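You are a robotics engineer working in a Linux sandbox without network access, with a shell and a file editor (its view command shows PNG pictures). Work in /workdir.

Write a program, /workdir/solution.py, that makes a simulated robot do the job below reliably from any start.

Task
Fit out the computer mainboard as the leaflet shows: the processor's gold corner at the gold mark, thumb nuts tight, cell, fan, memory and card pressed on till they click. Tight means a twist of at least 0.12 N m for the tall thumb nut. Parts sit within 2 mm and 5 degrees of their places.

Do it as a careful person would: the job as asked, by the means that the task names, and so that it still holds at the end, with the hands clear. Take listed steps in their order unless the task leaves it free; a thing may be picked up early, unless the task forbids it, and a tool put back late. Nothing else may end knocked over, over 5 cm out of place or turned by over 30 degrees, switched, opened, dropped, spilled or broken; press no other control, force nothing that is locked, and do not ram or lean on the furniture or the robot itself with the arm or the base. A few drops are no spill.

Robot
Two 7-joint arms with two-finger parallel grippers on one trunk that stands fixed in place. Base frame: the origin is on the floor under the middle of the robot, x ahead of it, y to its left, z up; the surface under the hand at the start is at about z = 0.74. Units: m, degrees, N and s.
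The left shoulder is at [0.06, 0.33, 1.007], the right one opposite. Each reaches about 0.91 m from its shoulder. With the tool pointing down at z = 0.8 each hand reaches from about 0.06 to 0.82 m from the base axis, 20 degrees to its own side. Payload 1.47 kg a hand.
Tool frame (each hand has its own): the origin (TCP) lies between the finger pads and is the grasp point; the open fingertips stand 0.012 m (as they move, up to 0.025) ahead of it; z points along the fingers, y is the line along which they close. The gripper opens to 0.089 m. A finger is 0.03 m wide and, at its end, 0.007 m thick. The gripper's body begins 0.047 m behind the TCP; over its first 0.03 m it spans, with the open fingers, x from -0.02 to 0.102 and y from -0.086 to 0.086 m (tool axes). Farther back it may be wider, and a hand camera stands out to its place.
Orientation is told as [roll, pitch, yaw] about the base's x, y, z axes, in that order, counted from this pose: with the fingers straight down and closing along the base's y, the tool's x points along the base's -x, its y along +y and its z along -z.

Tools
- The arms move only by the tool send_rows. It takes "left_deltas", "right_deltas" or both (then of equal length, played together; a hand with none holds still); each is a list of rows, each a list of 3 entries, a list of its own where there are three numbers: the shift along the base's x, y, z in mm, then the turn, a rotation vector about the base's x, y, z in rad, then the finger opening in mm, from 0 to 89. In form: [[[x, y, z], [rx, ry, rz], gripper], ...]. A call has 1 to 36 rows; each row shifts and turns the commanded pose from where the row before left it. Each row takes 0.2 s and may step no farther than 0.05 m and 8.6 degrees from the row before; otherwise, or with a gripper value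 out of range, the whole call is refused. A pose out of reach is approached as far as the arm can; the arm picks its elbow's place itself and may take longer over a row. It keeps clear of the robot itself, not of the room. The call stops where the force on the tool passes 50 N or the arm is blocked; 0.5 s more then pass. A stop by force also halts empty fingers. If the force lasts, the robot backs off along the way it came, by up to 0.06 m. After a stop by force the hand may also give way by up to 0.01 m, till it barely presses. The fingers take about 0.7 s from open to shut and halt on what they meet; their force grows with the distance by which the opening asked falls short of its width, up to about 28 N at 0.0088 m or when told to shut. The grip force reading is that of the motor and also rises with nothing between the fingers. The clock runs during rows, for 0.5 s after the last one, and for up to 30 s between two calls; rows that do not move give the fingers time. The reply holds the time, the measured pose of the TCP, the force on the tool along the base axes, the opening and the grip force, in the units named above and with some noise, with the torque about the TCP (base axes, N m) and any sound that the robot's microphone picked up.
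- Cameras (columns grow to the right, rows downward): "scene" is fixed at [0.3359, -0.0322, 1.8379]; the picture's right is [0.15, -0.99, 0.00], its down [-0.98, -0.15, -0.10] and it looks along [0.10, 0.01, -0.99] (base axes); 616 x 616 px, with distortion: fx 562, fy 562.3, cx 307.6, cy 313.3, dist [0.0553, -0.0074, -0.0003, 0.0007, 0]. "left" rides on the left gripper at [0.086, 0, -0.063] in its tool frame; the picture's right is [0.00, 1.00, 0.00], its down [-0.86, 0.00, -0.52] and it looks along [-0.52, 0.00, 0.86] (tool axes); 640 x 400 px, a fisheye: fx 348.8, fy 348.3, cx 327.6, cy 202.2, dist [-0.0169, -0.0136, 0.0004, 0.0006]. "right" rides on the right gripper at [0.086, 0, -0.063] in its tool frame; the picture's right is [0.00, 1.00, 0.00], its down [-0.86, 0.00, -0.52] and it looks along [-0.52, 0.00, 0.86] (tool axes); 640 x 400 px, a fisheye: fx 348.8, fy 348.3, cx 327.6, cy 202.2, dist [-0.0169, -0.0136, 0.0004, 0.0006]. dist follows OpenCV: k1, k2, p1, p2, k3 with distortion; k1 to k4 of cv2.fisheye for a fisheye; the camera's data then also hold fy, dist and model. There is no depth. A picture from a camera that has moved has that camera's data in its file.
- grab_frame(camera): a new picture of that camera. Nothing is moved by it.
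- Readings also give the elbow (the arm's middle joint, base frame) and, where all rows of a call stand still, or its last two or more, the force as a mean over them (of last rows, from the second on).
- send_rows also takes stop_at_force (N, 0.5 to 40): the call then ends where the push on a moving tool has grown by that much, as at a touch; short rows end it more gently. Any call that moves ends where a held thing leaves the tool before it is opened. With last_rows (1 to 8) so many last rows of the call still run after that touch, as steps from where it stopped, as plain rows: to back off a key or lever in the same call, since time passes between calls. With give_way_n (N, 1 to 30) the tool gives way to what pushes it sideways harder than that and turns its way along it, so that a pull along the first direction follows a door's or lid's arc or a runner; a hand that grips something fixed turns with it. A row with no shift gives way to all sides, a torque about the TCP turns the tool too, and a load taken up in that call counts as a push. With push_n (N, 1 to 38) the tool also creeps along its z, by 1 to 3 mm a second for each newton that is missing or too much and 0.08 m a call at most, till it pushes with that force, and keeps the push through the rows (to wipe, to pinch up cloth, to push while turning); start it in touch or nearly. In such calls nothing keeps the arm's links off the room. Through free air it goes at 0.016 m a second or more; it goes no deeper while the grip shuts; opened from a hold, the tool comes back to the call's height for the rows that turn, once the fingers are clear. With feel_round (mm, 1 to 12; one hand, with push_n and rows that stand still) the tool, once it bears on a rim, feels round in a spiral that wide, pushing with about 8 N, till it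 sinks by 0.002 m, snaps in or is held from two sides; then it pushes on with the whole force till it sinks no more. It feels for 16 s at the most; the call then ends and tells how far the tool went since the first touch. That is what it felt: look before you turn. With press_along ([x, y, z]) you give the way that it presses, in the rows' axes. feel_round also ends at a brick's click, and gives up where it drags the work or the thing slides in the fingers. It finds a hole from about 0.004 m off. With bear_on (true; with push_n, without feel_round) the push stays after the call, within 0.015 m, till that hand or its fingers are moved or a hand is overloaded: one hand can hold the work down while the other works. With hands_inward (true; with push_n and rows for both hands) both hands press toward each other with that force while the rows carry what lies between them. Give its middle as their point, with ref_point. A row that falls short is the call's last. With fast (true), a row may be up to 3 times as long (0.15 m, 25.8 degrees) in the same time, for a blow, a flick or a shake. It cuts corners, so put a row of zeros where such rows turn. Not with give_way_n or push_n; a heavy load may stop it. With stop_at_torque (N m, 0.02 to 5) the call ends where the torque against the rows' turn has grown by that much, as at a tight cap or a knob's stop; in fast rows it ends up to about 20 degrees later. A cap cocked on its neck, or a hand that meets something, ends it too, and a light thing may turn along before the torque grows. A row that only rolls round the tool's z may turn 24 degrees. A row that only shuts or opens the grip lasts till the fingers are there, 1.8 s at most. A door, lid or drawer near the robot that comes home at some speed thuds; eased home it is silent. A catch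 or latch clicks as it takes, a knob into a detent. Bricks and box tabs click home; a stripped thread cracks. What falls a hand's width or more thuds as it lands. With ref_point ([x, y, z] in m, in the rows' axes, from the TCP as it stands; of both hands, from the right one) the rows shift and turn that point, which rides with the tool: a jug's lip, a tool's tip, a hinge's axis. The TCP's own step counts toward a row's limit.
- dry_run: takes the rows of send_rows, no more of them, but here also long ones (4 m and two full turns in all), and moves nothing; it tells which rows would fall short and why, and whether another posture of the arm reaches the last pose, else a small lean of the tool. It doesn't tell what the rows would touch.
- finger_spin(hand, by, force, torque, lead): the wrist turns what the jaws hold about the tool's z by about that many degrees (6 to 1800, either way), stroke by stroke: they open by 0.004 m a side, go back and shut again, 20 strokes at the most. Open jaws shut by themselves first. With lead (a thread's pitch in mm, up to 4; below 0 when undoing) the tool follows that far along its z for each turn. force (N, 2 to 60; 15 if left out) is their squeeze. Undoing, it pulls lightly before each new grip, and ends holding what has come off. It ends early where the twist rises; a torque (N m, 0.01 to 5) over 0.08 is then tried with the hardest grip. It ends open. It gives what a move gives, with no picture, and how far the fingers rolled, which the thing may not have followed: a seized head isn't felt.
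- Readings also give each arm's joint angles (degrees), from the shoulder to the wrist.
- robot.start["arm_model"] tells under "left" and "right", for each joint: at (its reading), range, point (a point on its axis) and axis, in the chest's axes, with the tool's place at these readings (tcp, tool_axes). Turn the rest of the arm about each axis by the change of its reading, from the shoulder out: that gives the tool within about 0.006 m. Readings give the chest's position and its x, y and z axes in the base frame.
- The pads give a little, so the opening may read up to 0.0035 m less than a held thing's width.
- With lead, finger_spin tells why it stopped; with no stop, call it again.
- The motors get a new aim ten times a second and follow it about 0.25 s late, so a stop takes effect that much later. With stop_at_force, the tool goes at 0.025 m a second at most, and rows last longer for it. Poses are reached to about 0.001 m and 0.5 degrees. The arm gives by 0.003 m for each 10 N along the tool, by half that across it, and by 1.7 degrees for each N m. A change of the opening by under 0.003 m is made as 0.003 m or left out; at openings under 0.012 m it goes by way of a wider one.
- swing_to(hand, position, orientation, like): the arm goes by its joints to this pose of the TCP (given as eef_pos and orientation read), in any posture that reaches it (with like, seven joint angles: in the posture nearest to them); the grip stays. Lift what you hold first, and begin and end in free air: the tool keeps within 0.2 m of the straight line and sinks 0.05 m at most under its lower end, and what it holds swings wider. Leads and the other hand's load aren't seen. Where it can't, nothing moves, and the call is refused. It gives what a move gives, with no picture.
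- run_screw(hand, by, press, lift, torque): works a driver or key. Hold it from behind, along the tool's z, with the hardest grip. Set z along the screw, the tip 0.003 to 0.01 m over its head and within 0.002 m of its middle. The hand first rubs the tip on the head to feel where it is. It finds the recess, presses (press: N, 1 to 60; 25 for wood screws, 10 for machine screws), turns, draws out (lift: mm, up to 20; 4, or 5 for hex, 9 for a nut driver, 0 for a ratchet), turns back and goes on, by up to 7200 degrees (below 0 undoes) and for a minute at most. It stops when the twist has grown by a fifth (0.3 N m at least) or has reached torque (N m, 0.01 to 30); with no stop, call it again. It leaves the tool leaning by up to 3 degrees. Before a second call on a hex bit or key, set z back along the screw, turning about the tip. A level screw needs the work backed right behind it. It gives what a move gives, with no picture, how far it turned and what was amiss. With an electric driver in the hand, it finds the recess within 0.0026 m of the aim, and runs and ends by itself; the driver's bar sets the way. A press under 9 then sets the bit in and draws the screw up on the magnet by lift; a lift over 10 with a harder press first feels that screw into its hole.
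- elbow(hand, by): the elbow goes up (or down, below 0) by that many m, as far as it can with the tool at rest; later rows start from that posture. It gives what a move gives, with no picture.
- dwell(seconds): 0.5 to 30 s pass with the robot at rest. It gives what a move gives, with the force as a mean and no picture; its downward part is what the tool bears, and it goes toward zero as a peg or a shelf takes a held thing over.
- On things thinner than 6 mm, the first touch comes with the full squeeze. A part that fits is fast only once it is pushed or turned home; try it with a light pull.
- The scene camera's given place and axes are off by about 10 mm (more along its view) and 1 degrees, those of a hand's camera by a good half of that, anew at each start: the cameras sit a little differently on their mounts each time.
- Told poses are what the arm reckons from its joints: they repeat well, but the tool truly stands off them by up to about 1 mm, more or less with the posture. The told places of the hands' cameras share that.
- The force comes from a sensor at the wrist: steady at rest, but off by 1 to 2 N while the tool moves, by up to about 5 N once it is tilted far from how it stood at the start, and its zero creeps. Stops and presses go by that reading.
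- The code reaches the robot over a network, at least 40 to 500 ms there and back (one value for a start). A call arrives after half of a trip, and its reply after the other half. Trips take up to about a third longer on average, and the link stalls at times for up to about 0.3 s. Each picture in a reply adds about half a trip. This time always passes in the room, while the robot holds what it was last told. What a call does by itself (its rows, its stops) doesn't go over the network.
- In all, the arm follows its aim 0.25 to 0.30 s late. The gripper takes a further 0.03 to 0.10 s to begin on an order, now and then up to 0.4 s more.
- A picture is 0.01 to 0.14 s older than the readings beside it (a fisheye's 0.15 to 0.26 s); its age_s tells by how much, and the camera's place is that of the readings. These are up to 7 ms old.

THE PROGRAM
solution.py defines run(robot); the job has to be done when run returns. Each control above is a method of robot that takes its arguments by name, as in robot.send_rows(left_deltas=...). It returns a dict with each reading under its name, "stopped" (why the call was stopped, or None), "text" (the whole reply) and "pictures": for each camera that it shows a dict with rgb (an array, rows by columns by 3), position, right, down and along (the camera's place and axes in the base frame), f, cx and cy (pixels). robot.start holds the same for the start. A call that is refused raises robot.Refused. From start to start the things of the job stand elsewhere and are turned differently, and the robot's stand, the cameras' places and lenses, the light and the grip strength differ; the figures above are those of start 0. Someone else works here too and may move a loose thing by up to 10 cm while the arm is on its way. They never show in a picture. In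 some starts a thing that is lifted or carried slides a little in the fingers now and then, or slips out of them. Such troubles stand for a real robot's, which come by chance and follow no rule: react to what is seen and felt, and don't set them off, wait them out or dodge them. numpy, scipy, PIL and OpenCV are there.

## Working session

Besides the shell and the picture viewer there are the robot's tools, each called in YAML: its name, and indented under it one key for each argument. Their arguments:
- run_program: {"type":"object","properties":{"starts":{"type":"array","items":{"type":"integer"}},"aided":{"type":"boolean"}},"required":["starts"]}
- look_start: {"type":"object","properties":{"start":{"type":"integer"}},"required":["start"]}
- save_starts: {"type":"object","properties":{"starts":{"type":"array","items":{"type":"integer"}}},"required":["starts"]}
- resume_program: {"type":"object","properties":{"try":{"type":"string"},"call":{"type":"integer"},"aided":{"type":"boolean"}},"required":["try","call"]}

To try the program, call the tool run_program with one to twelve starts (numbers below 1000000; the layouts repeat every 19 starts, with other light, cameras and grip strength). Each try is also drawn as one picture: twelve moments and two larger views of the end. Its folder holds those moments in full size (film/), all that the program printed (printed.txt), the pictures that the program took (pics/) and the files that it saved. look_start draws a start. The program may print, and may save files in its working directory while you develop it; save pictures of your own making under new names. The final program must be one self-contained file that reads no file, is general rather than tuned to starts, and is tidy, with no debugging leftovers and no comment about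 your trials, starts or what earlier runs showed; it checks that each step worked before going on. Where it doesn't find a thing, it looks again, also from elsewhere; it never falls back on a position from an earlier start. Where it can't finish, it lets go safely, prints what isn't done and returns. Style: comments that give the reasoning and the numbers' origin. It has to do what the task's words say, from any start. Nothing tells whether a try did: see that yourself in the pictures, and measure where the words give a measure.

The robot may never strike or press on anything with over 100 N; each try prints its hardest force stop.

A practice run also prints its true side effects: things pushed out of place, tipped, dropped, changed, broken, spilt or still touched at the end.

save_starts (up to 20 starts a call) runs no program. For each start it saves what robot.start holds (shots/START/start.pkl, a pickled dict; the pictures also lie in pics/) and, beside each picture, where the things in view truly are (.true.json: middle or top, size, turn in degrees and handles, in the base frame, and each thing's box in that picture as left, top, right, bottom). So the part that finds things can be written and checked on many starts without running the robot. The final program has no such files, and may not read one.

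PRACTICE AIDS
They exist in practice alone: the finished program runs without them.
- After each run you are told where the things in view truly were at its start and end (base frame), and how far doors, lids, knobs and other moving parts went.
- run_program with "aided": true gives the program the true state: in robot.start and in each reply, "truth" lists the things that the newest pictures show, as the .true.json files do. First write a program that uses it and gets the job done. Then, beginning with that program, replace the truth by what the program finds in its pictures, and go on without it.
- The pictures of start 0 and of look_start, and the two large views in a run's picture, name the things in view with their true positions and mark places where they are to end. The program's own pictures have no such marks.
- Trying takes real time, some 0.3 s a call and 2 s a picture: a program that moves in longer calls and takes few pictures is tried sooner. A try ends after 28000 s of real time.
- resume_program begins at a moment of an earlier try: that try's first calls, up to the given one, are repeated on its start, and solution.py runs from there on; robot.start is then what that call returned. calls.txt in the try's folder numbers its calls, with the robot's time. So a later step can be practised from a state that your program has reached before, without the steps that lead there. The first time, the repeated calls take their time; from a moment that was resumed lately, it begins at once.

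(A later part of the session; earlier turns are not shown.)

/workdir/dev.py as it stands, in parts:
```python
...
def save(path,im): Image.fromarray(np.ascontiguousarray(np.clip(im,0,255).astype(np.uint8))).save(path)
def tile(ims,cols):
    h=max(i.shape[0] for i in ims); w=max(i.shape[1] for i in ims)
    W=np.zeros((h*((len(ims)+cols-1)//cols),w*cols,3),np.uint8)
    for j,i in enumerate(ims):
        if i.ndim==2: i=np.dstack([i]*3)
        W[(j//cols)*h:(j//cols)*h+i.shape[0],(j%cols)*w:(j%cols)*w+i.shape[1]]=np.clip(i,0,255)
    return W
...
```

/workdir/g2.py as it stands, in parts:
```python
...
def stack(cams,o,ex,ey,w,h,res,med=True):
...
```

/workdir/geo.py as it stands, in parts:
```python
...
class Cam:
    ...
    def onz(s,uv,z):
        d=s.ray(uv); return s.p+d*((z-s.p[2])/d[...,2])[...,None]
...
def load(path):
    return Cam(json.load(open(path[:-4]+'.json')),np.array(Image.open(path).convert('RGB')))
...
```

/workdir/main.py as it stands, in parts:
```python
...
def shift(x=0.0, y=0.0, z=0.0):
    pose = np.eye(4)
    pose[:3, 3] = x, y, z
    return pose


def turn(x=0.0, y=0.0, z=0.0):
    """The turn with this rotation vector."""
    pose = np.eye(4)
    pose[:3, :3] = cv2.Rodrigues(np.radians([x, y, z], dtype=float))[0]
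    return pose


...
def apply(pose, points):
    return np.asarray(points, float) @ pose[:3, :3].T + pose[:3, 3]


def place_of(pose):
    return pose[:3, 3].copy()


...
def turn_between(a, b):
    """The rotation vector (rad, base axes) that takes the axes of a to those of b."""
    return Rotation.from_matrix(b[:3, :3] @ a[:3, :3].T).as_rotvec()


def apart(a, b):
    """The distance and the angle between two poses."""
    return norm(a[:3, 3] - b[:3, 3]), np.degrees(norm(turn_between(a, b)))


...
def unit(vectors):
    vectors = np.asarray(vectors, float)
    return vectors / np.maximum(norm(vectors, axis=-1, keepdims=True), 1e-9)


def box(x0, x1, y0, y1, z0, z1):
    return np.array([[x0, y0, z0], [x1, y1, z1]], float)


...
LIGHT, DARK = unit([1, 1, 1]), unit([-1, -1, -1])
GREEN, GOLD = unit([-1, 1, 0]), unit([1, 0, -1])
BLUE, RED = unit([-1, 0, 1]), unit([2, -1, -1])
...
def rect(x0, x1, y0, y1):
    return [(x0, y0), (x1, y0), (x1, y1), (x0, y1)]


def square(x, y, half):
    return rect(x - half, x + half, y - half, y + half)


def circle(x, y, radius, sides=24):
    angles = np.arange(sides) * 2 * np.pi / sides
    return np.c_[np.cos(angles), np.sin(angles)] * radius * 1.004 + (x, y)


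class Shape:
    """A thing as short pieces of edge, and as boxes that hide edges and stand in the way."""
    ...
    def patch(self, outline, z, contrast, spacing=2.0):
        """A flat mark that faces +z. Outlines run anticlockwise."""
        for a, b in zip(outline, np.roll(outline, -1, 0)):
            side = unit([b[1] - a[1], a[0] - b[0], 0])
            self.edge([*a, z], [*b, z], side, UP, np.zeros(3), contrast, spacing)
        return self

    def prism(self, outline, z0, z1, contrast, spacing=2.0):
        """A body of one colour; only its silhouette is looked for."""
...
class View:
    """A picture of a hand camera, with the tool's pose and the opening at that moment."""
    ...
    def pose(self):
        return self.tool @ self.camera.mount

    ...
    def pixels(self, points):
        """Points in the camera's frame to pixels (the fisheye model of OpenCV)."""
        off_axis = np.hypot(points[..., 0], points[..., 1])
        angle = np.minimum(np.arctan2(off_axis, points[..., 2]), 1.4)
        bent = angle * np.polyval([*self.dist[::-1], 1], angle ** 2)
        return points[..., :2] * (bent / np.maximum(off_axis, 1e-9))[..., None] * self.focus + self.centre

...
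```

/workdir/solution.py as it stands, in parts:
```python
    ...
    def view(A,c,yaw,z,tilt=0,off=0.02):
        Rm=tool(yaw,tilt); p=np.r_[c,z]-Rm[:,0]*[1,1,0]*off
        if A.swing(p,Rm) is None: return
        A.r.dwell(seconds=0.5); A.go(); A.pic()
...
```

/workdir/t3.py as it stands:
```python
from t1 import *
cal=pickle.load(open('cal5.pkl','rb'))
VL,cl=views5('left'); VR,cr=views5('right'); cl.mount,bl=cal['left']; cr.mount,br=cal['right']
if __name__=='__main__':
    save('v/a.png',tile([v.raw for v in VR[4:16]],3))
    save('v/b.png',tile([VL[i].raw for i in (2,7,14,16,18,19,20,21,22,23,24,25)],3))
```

View /workdir/v/a.png

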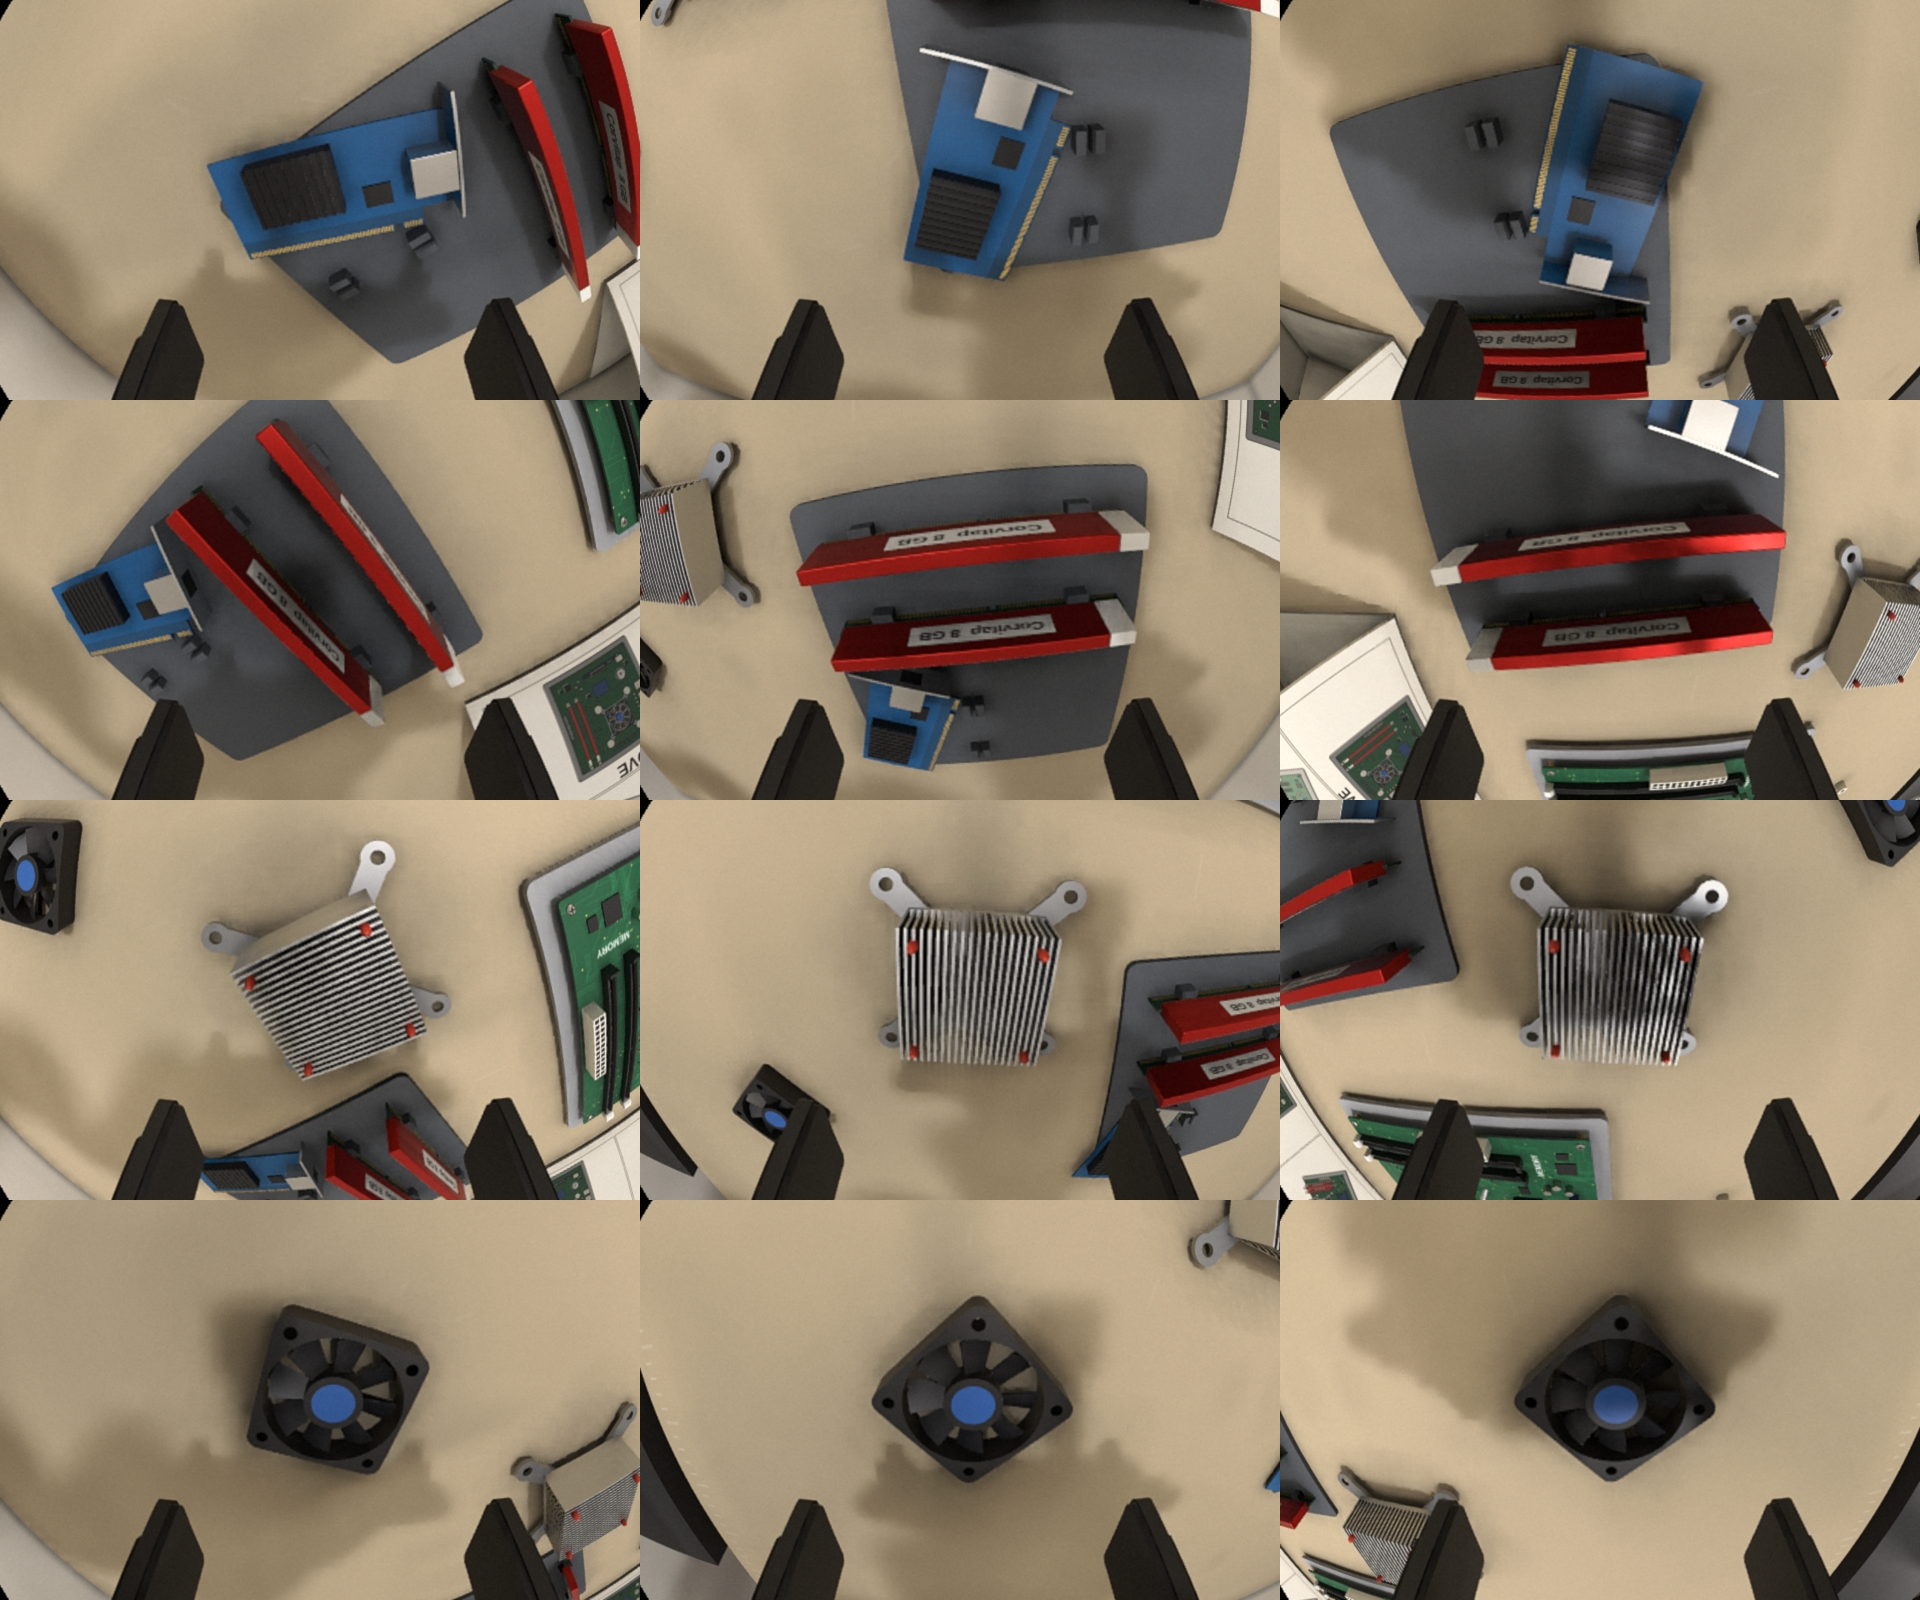

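View /workdir/v/b.png

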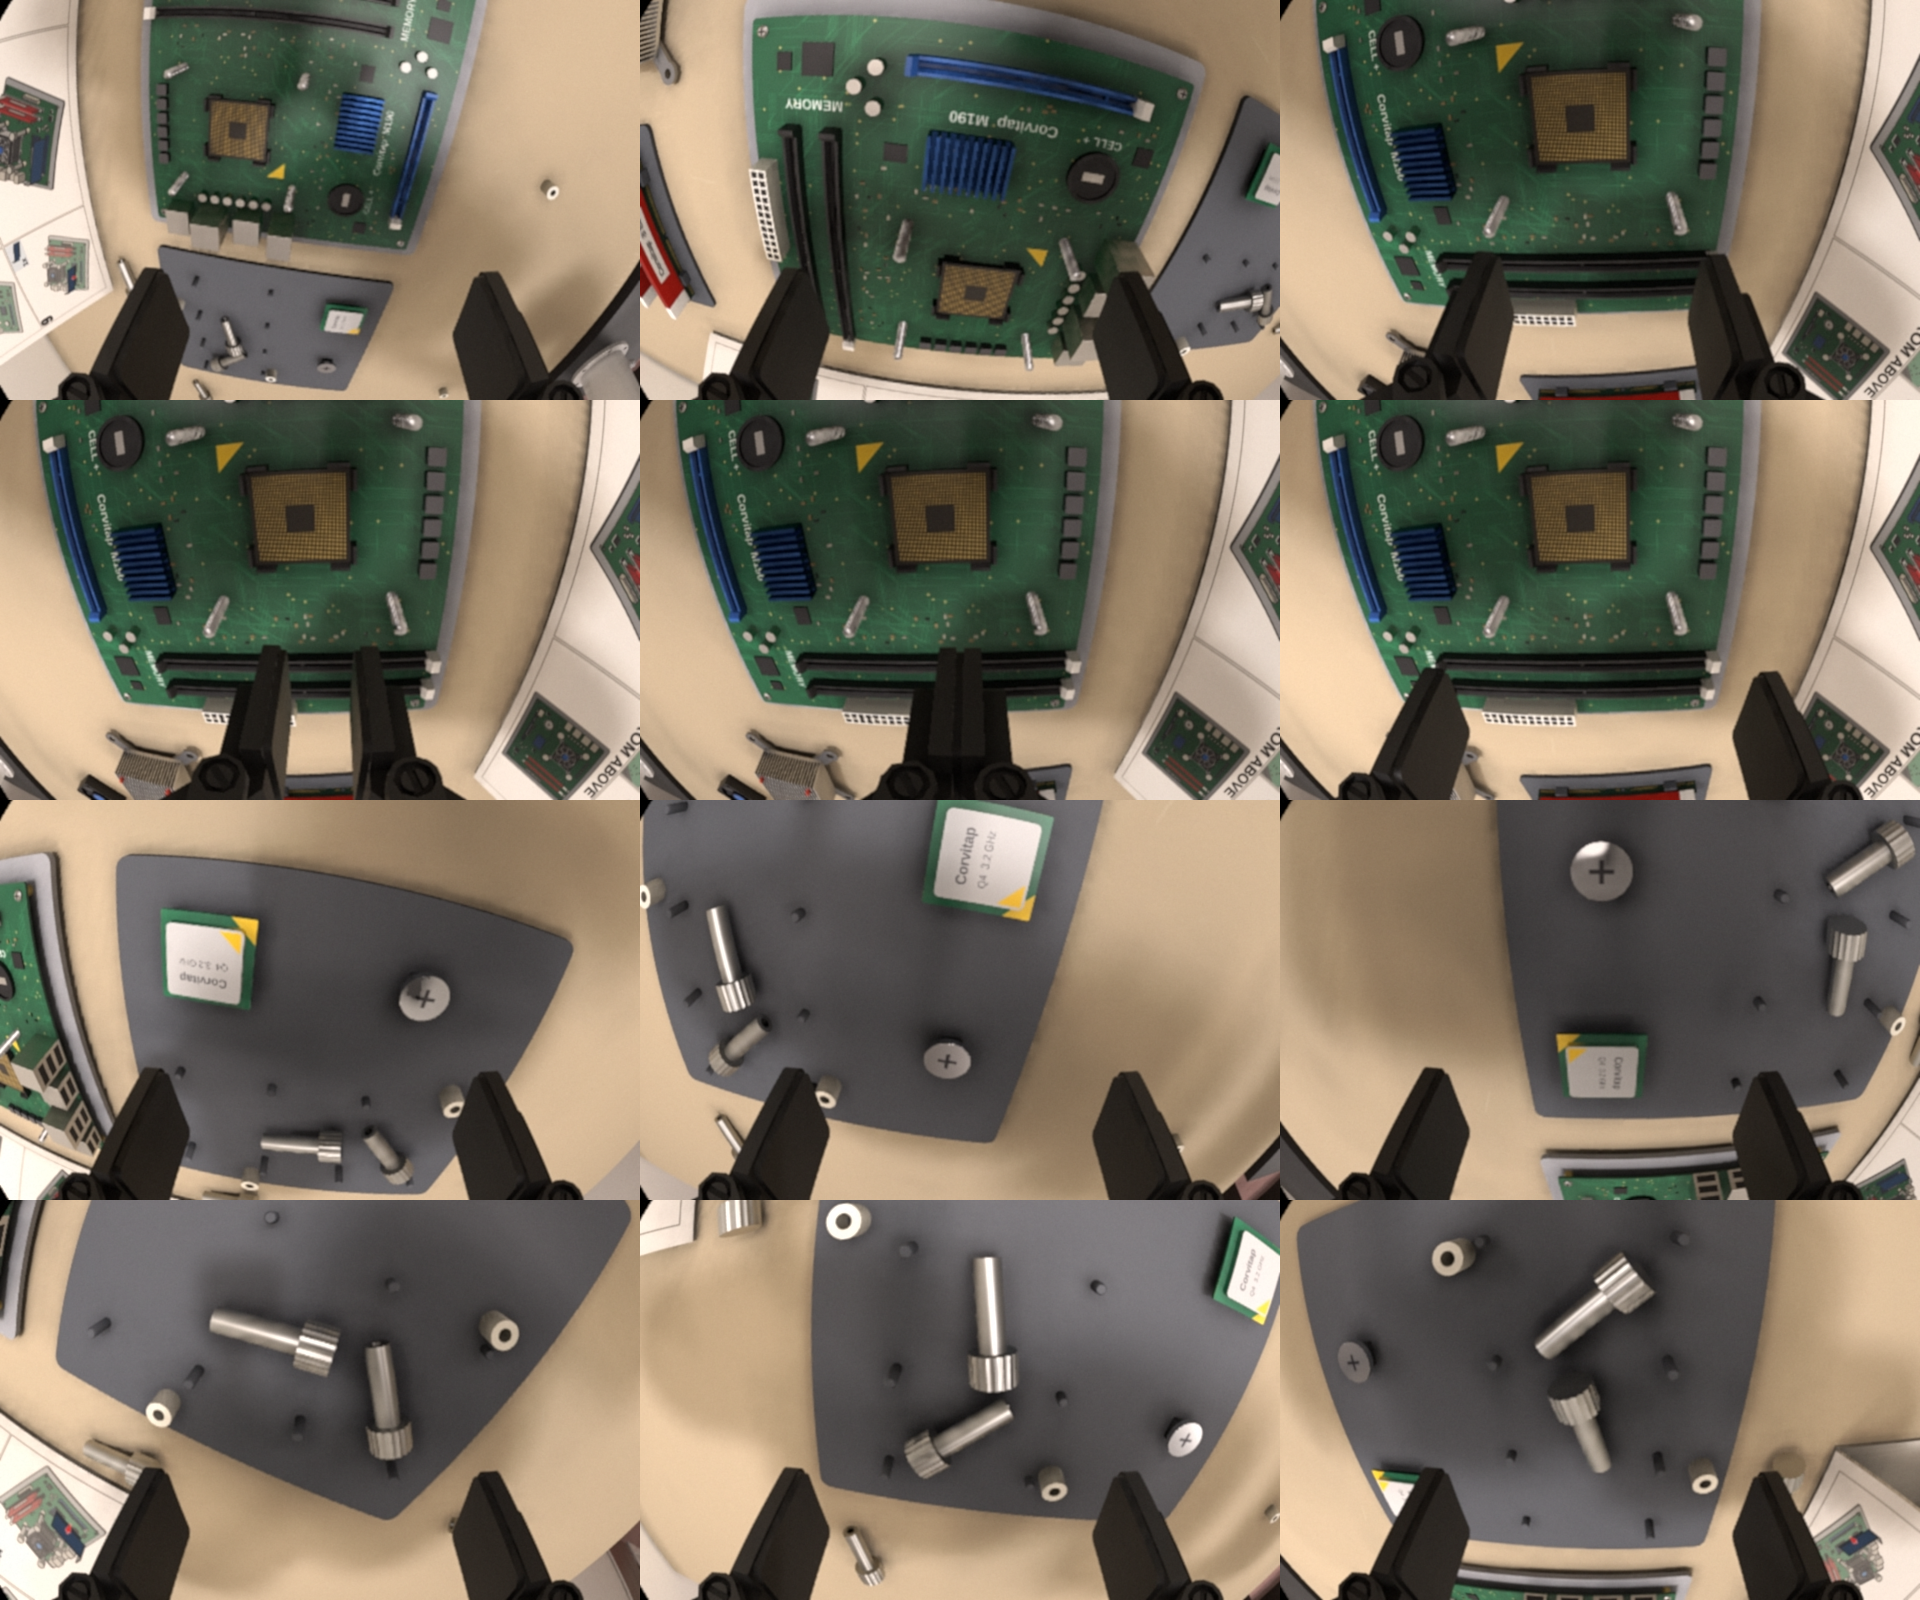

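```bash
cd /workdir && cat >> dev.py <<'E'
def ortho(view,pose,x0,x1,y0,y1,res=0.25,grid=10,label=''):
    """plane z=0 of pose; x right, y up"""
    u,w=np.meshgrid(np.arange(x0,x1,res),np.arange(y1,y0,-res))
    P=apply(inv(view.pose)@pose,np.stack([u,w,0*u],-1)); px=view.pixels(P).astype(np.float32)
    im=cv2.remap(view.raw,px[...,0],px[...,1],cv2.INTER_CUBIC)
    if grid:
        for x in np.arange(np.ceil(x0/grid)*grid,x1,grid):
            for y in np.arange(np.ceil(y0/grid)*grid,y1,grid):
                c=(int(round((x-x0)/res)),int(round((y1-y)/res))); cv2.drawMarker(im,c,(255,0,255) if x and y else (0,255,255),cv2.MARKER_CROSS,4)
    cv2.putText(im,label,(3,14),0,0.45,(255,255,0))
    return im
def sweep(views,pose,x,y,r,z0,z1,dz=0.2):
    best=[]
    for z in np.arange(z0,z1,dz):
        ps=[ortho(v,pose@shift(z=z),x-r,x+r,y-r,y+r,0.3,0).astype(float) for v in views]
        ps=[p-p.mean((0,1)) for p in ps]; ps=np.array([p.ravel()/norm(p) for p in ps]); n=len(ps)
        best.append((round(((ps@ps.T).sum()-n)/(n*n-n),2),round(z,1)))
    m=max(b[0] for b in best)
    return m,round(np.mean([b[1] for b in best if b[0]==m]),1)
E
cat > t4.py <<'E'
from t3 import *
sink=shift(524,-182,740)@turn(z=176); fan=shift(394,-282,740)@turn(z=132); card=shift(636,-314,740)@turn(z=-105); st=shift(684,-231,740)@turn(z=-83)
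V=VR[10:13]
for n,x,y,r in (('eye',37.5,37.5,8),('eye',-37.5,37.5,8),('eye',37.5,-37.5,8),('eye',-37.5,-37.5,8),('pin',23,23,3),('pin',-23,23,3),('pin',23,-23,3),('fins',0,0,29)): print(n,sweep(V,sink,x,y,r,-2,45))
for n,x,y,r in (('hub',0,0,9),('hole',23,23,4),('hole',-23,23,4)): print(n,sweep(VR[13:16],fan,x,y,r,0,25))
ims=[ortho(v,sink@shift(z=z),-50,50,-50,50,0.22) for z in (7,35) for v in V]+[ortho(v,fan@shift(z=15),-50,50,-50,50,0.22) for v in VR[13:16]]
save('v/a.png',tile(ims,3))
ims=[ortho(v,card@shift(z=z),-60,60,-40,40,0.2) for z in (5,12,19) for v in VR[4:7]]
save('v/b.png',tile(ims,3))
E
python t4.py
```

```text
eye (np.float64(0.45), np.float64(43.2))
eye (np.float64(0.42), np.float64(30.5))
eye (np.float64(0.49), np.float64(6.3))
eye (np.float64(0.62), np.float64(24.1))
pin (np.float64(0.63), np.float64(34.7))
pin (np.float64(0.57), np.float64(14.0))
pin (np.float64(0.43), np.float64(21.4))
fins (np.float64(0.62), np.float64(21.8))
hub (np.float64(0.83), np.float64(14.1))
hole (np.float64(0.65), np.float64(14.2))
hole (np.float64(0.75), np.float64(14.6))
```

View /workdir/v/a.png

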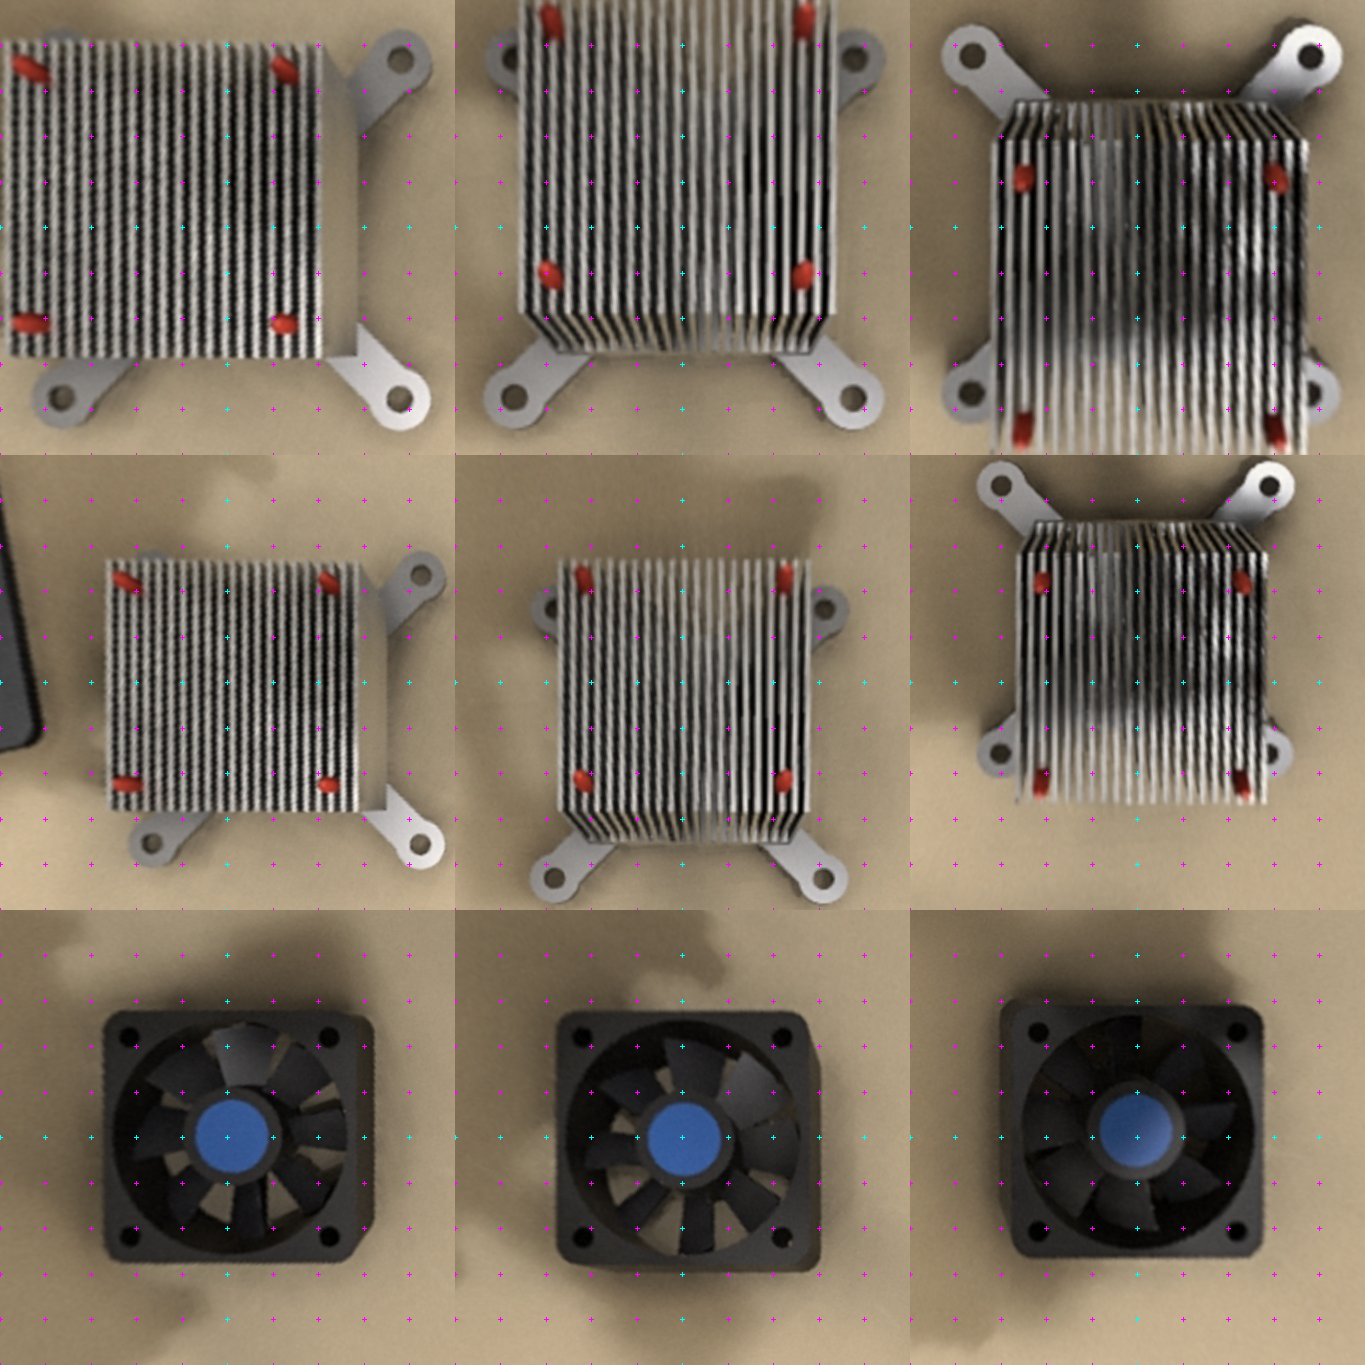

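View /workdir/v/b.png

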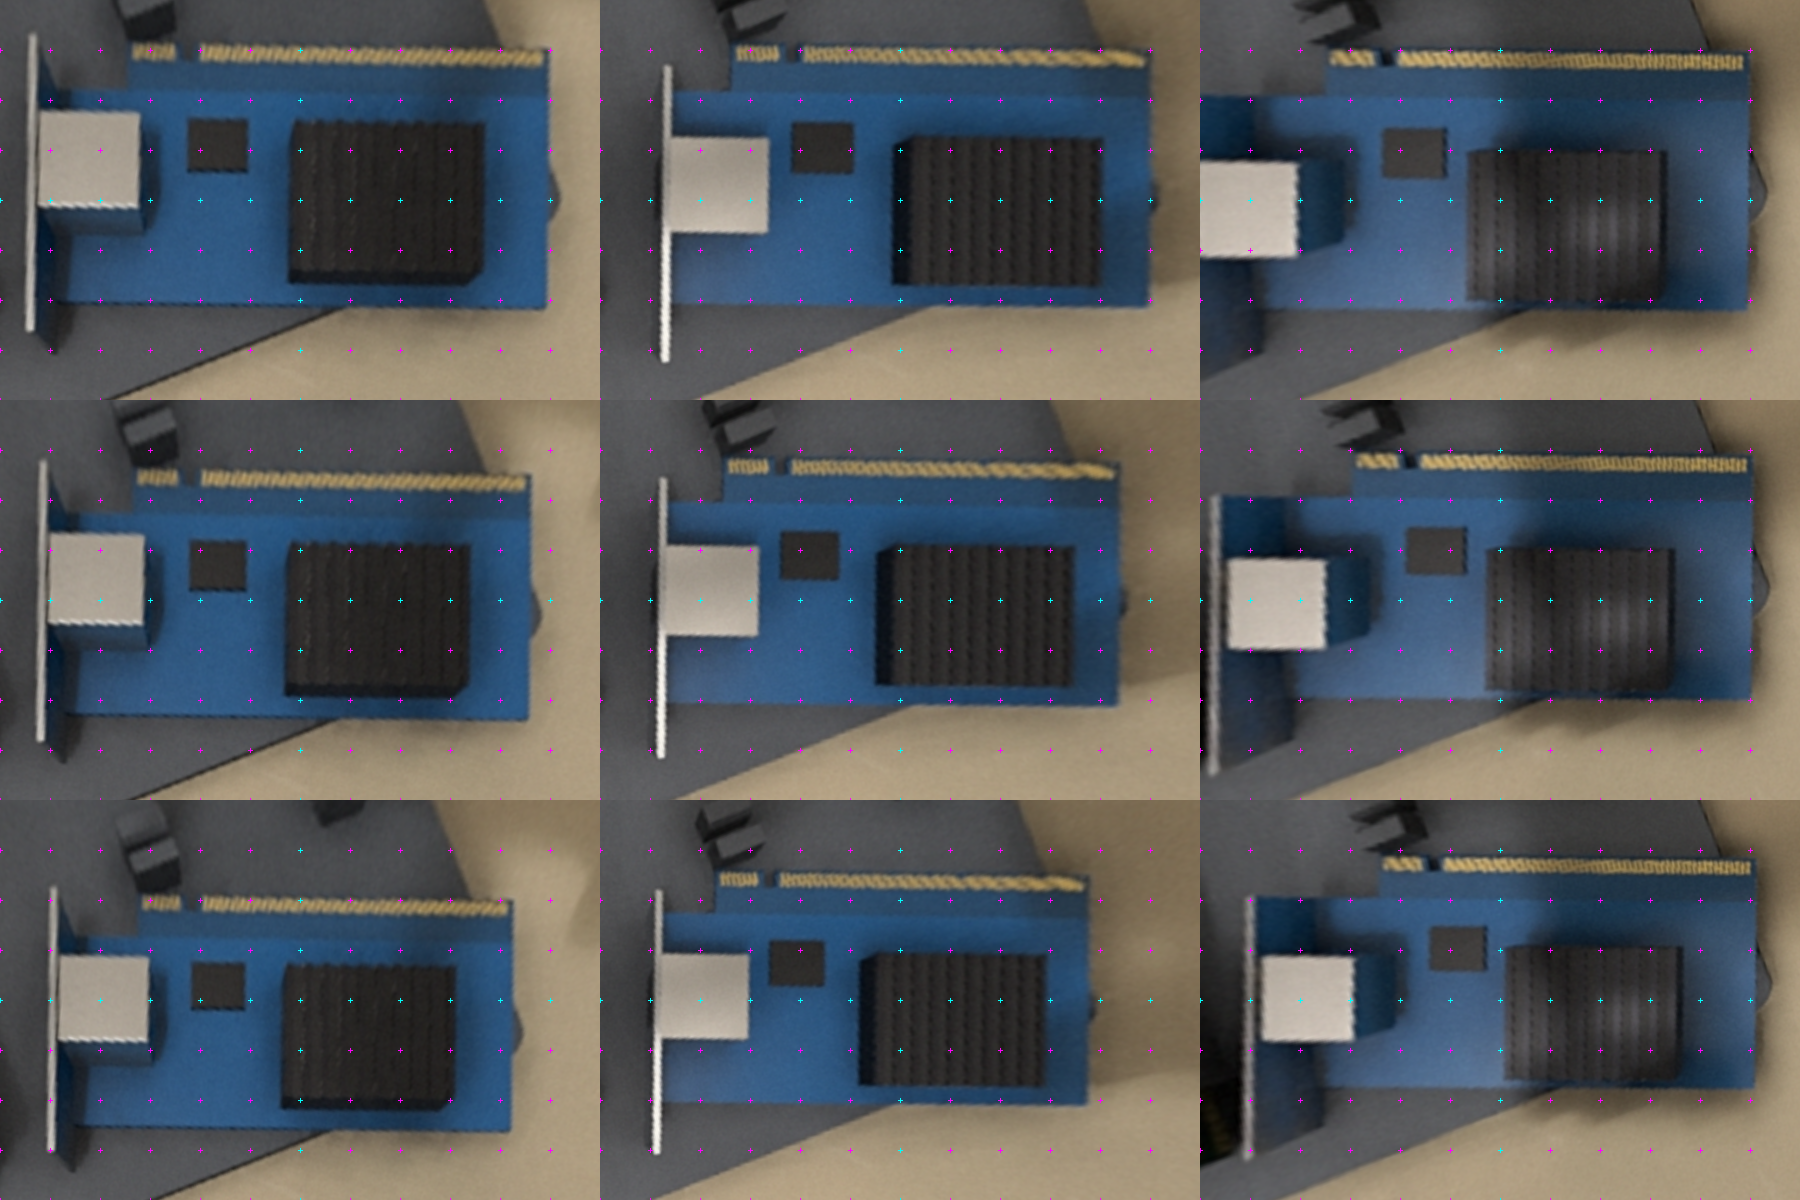

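```bash
cd /workdir && cat > src/30_models.py <<'E'
# ---------------------------------------------------------------------------
# The things, as measured in calibrated close-ups
# ---------------------------------------------------------------------------

TABLE_Z = 740.0
TRAY = 16.0  # from the table to the board's green top, whose middle is the board's origin
SOCKET = np.array([-18.0, 32.0])
STUDS = [SOCKET + (x, y) for y in (37.5, -37.5) for x in (37.5, -37.5)]
STUD_TOP = 26.0
HOLDER = np.array([-58.0, -42.0])
MEMORY_SLOTS = (54.0, 73.0)
CARD_SLOT = -78.0


def board_shape():
    shape = Shape(box(-106, 106, -106, 106, -TRAY, 0), box(-95, -78, -12, 85, 0, 27), box(83, 94, -31, 23, 0, 12),
                  box(-20, 14, -52, -28, 0, 8), box(-72, -64, 6, 59, 0, 7), box(-47, 9, 79, 87, 0, 5),
                  box(-71, 25, -82, -74, 0, 7), *(box(x - 3.6, x + 3.6, -50, 95, 0, 6.2) for x in MEMORY_SLOTS),
                  *(box(x - 2.5, x + 2.5, y - 2.5, y + 2.5, 0, STUD_TOP) for x, y in STUDS))
    shape.prism(square(0, 0, 94.8), -1.6, 0, GREEN, 6)
    shape.patch([(-49.2, 0.8), (-37.5, 0.8), (-49.2, 12.5)], 0, GOLD, 1.5)
    shape.patch(square(*SOCKET, 17.7), 3.1, GOLD, 2.5).patch(square(*SOCKET, 5.5), 3.1, -GOLD)
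    shape.prism(circle(*HOLDER, 12.1), 0, 2.9, -GREEN).patch(rect(-63.2, -52.8, -44.2, -39.8), 1, LIGHT, 1.5)
    for x, y in [(-68, 10 + 9 * k) for k in range(6)] + [(36, -60), (44, -68), (36, -76)]:
        shape.patch(circle(x, y, 3.15, 12), 6.5, LIGHT)
    for chip in square(62, -77, 7), rect(74, 81, -80, -72), rect(22, 32, -44, -36), square(-79.5, -55.5, 4.5):
        shape.prism(chip, 0, 0.8, -GREEN)
    shape.patch(rect(83.3, 93.6, -30.5, 22.5), 11.8, LIGHT, 3)
    for x in MEMORY_SLOTS:
        shape.patch(rect(x - 3.75, x + 3.75, 90.7, 95.1), 9.6, LIGHT, 1.5)
    shape.patch(rect(-70.7, -66.4, -81.8, -74.2), 9.6, LIGHT, 1.5)
    shape.prism(rect(-66.4, 24.9, -81.7, -74.3), 0, 6.7, BLUE, 4).prism(rect(-20.2, 14.1, -51.7, -28.3), 0, 8, BLUE, 3)
    return shape


BOARD = board_shape()
E
cat > src/40_arm.py <<'E'


# ---------------------------------------------------------------------------
# The arms
# ---------------------------------------------------------------------------

FINGERS_DOWN = np.diag([-1.0, 1.0, -1.0, 1.0])
# The stated place of a hand camera; its axes are the picture's right, down and along.
STATED_MOUNT = shift(86.3, 0, -63) @ turn(y=-31.15) @ turn(z=90)
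WIDE_OPEN = 88.0


def hand(yaw, lean=0.0):
    """Tool axes with the fingers down and the camera towards this bearing. A lean turns the
    tool about the line along which it closes, and raises the camera's side."""
    return turn(z=yaw + 180) @ FINGERS_DOWN @ turn(y=lean)


class Chain:
    """An arm's kinematics, for many postures at once."""

    def __init__(self, start, name):
        model = start['arm_model'][name]
        chest = shift(*np.multiply(start['chest position'], 1000))
        chest[:3, :3] = np.transpose(start['chest axes'])
        self.zero, self.range = np.array(model['at']), np.array(model['range'])
        self.points = apply(chest, np.multiply(model['point'], 1000))
        self.axes = unit(model['axis'] @ chest[:3, :3].T)
        tool = shift(*np.multiply(model['tcp'], 1000))
        tool[:3, :3] = Rotation.from_matrix(np.transpose(model['tool_axes'])).as_matrix()
        self.tool = chest @ tool
        self.shoulder = self.points[1]

    def forward(self, joints):
        """The tool's poses, and the joints' points and axes."""
        turns = np.radians(joints - self.zero)[..., None] * self.axes
        turns = Rotation.from_rotvec(turns.reshape(-1, 3)).as_matrix().reshape(-1, 7, 3, 3)
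        links = np.tile(np.eye(4), (len(joints), 7, 1, 1))
        links[..., :3, :3] = turns
        links[..., :3, 3] = self.points - np.einsum('njab,jb->nja', turns, self.points)
        for j in range(1, 7):
            links[:, j] = links[:, j - 1] @ links[:, j]
        points = np.einsum('njab,jb->nja', links[..., :3, :3], self.points) + links[..., :3, 3]
        return links[:, 6] @ self.tool, points, np.einsum('njab,jb->nja', links[..., :3, :3], self.axes)

    def solve(self, poses):
        """Joint angles for these poses, with the elbow straight above the line from shoulder to
        wrist, where it is clear of the room. NaN where a pose is out of reach."""
        poses = np.asarray(poses).reshape(-1, 4, 4)
        out = poses[:, :3, 3] - 250 * poses[:, :3, 2] - self.shoulder
        joints = np.tile([0.0, 20, 0, 90, 0, 70, 0], (len(poses), 1))
        joints[:, 0] = np.degrees(np.arctan2(out[:, 1], out[:, 0])) * self.axes[0, 2]
        moving = [0, 1, 3, 4, 5]
        for _ in range(25):
            # The last joint only rolls the tool, so first the TCP and the tool's z are met.
            tools, points, axes = self.forward(joints)
            miss = np.c_[poses[:, :3, 3] - tools[:, :3, 3], 300 * (poses[:, :3, 2] - tools[:, :3, 2])]
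            if np.abs(miss).max() < 0.05:
                break
            slopes = np.concatenate([np.cross(axes, tools[:, None, :3, 3] - points),
                                     300 * np.cross(axes, tools[:, None, :3, 2])], -1)[:, moving]
            change = np.linalg.solve(slopes @ slopes.transpose(0, 2, 1) + 100 * np.eye(5), slopes @ miss[..., None])[..., 0]
            joints[:, moving] += np.degrees(change / np.maximum(1, np.abs(change).max(1, keepdims=True) / 0.4))
        x, wanted = tools[:, :3, 0], poses[:, :3, 0]
        joints[:, 6] = np.degrees(np.arctan2(np.sum(np.cross(x, wanted) * axes[:, 6], 1), np.sum(x * wanted, 1)))
        inside = ((joints > self.range[:, 0] + 4) & (joints < self.range[:, 1] - 4)).all(1)
        joints[~inside | (norm(miss, axis=1) > 0.5)] = np.nan
        return joints


class Camera:
    def __init__(self):
        self.mount = STATED_MOUNT
        self.balance = np.ones(3, np.float32)


class Arm:
    """One arm with its hand camera and its latest readings."""

    def __init__(self, robot, name):
        self.robot, self.name = robot, name
        self.chain, self.camera = Chain(robot.start, name), Camera()
        self.read(robot.start)
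        self.jaws = min(self.opening, WIDE_OPEN)  # the opening that was last asked for

    def read(self, reply):
        def reading(key):
            return np.array(reply[f'{self.name}_{key}'], float)

        self.pose = shift(*1000 * reading('eef_pos'))
        self.pose[:3, :3] = Rotation.from_euler('xyz', reading('orientation'), degrees=True).as_matrix()
        self.pose = self.pose @ FINGERS_DOWN
        self.opening, self.joints = 1000 * reading('opening'), reading('joint angles')
        self.force, self.torque = reading('ft_force'), reading('wrist_torque')
        return reply

    def view(self, picture):
        # The camera's axes are told to more digits than the tool's angles.
        axes = np.transpose([picture[key] for key in ('right', 'down', 'along')])
        tool = self.pose.copy()
        tool[:3, :3] = Rotation.from_matrix(axes).as_matrix() @ STATED_MOUNT[:3, :3].T
        return View(picture, tool, self.opening, self.camera)

    def look(self):
        return self.view(self.robot.grab_frame(camera=self.name)['pictures'][self.name])

    def rows(self, start, end, pace=40.0):
        """The rows of a straight move, with this many mm in each."""
        travel, rotation = place_of(end) - place_of(start), turn_between(start, end)
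        count = int(np.ceil(max(norm(travel) / pace, np.degrees(norm(rotation)) / 8, 1e-3)))
        return [[(travel / count).tolist(), (rotation / count).tolist(), self.jaws]] * count

    def still(self, count=1):
        return [[[0, 0, 0], [0, 0, 0], self.jaws]] * count

    def send(self, rows, **options):
        for first in range(0, len(rows), 36):
            reply = self.read(self.robot.send_rows(**{f'{self.name}_deltas': rows[first:first + 36]}, **options))
            if reply['stopped']:
                break
        return reply

    def move(self, *way, pace=40.0, **options):
        """Goes through these poses. Counting from the measured pose takes out the arm's sag."""
        rows = [row for a, b in zip((self.pose, *way), way) for row in self.rows(a, b, pace)]
        return self.send(rows + self.still(2), **options)

    def settle(self, pose, within=0.25):
        for _ in range(3):
            distance, angle = apart(self.pose, pose)
            if distance < within and angle < within:
                break
            self.move(pose)

    def set_jaws(self, opening):
        self.jaws = float(np.clip(opening, 0, WIDE_OPEN))
        return self.send(self.still(3))

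    def swing(self, pose):
        joints = self.chain.solve(pose)[0]
        angles = Rotation.from_matrix((pose @ FINGERS_DOWN)[:3, :3]).as_euler('xyz', degrees=True)
        return self.read(self.robot.swing_to(hand=self.name, position=(place_of(pose) / 1000).tolist(),
                                             orientation=angles.tolist(), like=joints.tolist()))
E
cat > rec.py <<'E'
import pickle,numpy as np,time
def log(*a):
    with open('log.txt','a') as f: print(*a,file=f)
class Rec:
    """logs the calls of a development run"""
    def __init__(s,robot):
        s.r=robot; s.Refused=robot.Refused; s.start=dict(robot.start); s.n=0; s.pics=0; s.truth=robot.start.get('truth')
        if 'arm_model' not in s.start:
            st=pickle.load(open('/workdir/shots/0/start.pkl','rb')); s.start['arm_model']=st['arm_model']; log('no arm model')
    def __getattr__(s,k):
        f=getattr(s.r,k)
        def call(**kw):
            s.n+=1; t=time.time()
            try: r=f(**kw)
            except s.Refused as e: log('#%d'%s.n,k,'REFUSED',e); raise
            if r.get('truth'): s.truth=r['truth']
            if k=='grab_frame': log('#%d'%s.n,'pic',kw['camera']); return r
            n=kw.get('hand') or ('left' if 'left_deltas' in kw else 'right'); rows=kw.get(n+'_deltas')
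            arg={a:b for a,b in kw.items() if 'deltas' not in a and a not in('hand','position','orientation','like')}
            what='%d rows %s %.0fdeg g%.1f'%(len(rows),np.round(np.sum([x[0] for x in rows],0),1),np.degrees(np.linalg.norm(np.sum([x[1] for x in rows],0))),rows[-1][2]) if rows else ''
            extra=[l for l in r['text'].split('\n') if l and not l.startswith(('left_','right_','chest','clock','stops so','left joints','right joints'))]
            if n+'_eef_pos' in r:
                log('#%d t=%.0f'%(s.n,r['clock']),n[0].upper(),k[:5],what,arg or '','->',np.round(np.array(r[n+'_eef_pos'])*1000,1).tolist(),r[n+'_orientation'],'F',r[n+'_ft_force'],'T',r[n+'_wrist_torque'],'o%.1f'%(r[n+'_opening']*1000),r[n+'_finger_force'],'q',np.round(r[n+'_joint angles']).astype(int).tolist(),extra or '','(%.1fs)'%(time.time()-t))
            else: log('#%d'%s.n,k,extra)
            return r
        return call
E
cat > t5.py <<'E'
from dev import *
import geo
st=pickle.load(open('shots/0/start.pkl','rb'))
c=Chain(st,'left'); print(c.range, c.points, c.axes)
P=[shift(600,50,800)@hand(y,l) for y in (0,60,120,180,-120) for l in (0,30,-30,60)]
t=time.time(); q=c.solve(P); print(time.time()-t); print(q)
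T=c.forward(np.nan_to_num(q))[0]; print([np.round(apart(a,b),2) for a,b in zip(T,P)])
s=geo.load('start0/pics/000_scene.png')
print(s.onz(np.array([[211,120],[424,148.]]),0.74))
E
python t5.py
```

```text
[[-175.  175.]
 [-116.  118.]
 [-175.  175.]
 [  -3.  181.]
 [-175.  175.]
 [ -95.  178.]
 [-175.  175.]] [[  60.07  330.12 1007.1 ]
 [  60.07  330.12 1007.1 ]
 [  20.93  428.91 1280.2 ]
 [  65.14  404.83 1295.2 ]
 [ 363.91  222.55 1323.6 ]
 [ 363.91  222.55 1323.6 ]
 [ 426.73  179.77 1226.6 ]] [[ 0.    0.   -1.  ]
 [ 0.93  0.37  0.  ]
 [ 0.13 -0.34 -0.93]
 [ 0.52  0.82 -0.22]
 [-0.82  0.56  0.14]
 [ 0.56  0.83 -0.  ]
 [ 0.   -0.    1.  ]]
0.0046939849853515625
[[  27.45   37.5     0.     92.5    -0.     49.99   27.42]
 [  26.97   29.17    0.    114.68  -56.34   15.8    79.08]
 [    nan     nan     nan     nan     nan     nan     nan]
 [  34.14   29.91    0.    119.1  -126.32   37.08  151.38]
 [  27.45   37.5     0.     92.5    -0.     49.99   87.42]
 [  36.9    41.2     0.     88.93  -35.31   59.18  117.88]
 [  17.84   43.04    0.     85.42   33.31   62.87   59.32]
 [  46.2    53.79    0.     77.78  -57.29   81.3   133.36]
 [  27.45   37.5     0.     92.5    -0.     49.99  147.42]
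 [  33.18   74.55    0.     26.1   -13.6   106.16  152.47]
 [  26.63   29.42    0.    113.58   55.69   19.46   96.18]
 [    nan     nan     nan     nan     nan     nan     nan]
 [  27.45   37.5     0.     92.5    -0.     49.99 -152.58]
 [    nan     nan     nan     nan     nan     nan     nan]
 [  26.97   29.17    0.    114.68  -56.34   15.8  -100.92]
 [    nan     nan     nan     nan     nan     nan     nan]
 [  27.45   37.5     0.     92.5    -0.     49.99  -92.58]
 [  17.84   43.04    0.     85.42   33.31   62.87 -120.68]
 [  36.9    41.2     0.     88.93  -35.31   59.18  -62.12]
 [   8.73   57.62    0.     70.67   53.95   86.39 -132.89]]
[array([0.02, 0.  ]), array([0.05, 0.  ]), array([1294.6,  150. ]), array([0.08, 0.  ]), array([0.05, 0.  ]), array([0.07, 0.  ]), array([0.04, 0.  ]), array([0.07, 0.  ]), array([0.08, 0.  ]), array([0.08, 0.  ]), array([0.06, 0.  ]), array([1294.6 ,  151.03]), array([0.08, 0.  ]), array([1294.6 ,  179.99]), array([0.06, 0.  ]), array([1294.6 ,  179.99]), array([0.06, 0.  ]), array([0.07, 0.  ]), array([0.04, 0.  ]), array([0.07, 0.  ])]
[[ 0.8   0.23  0.74]
 [ 0.81 -0.2   0.74]]
```

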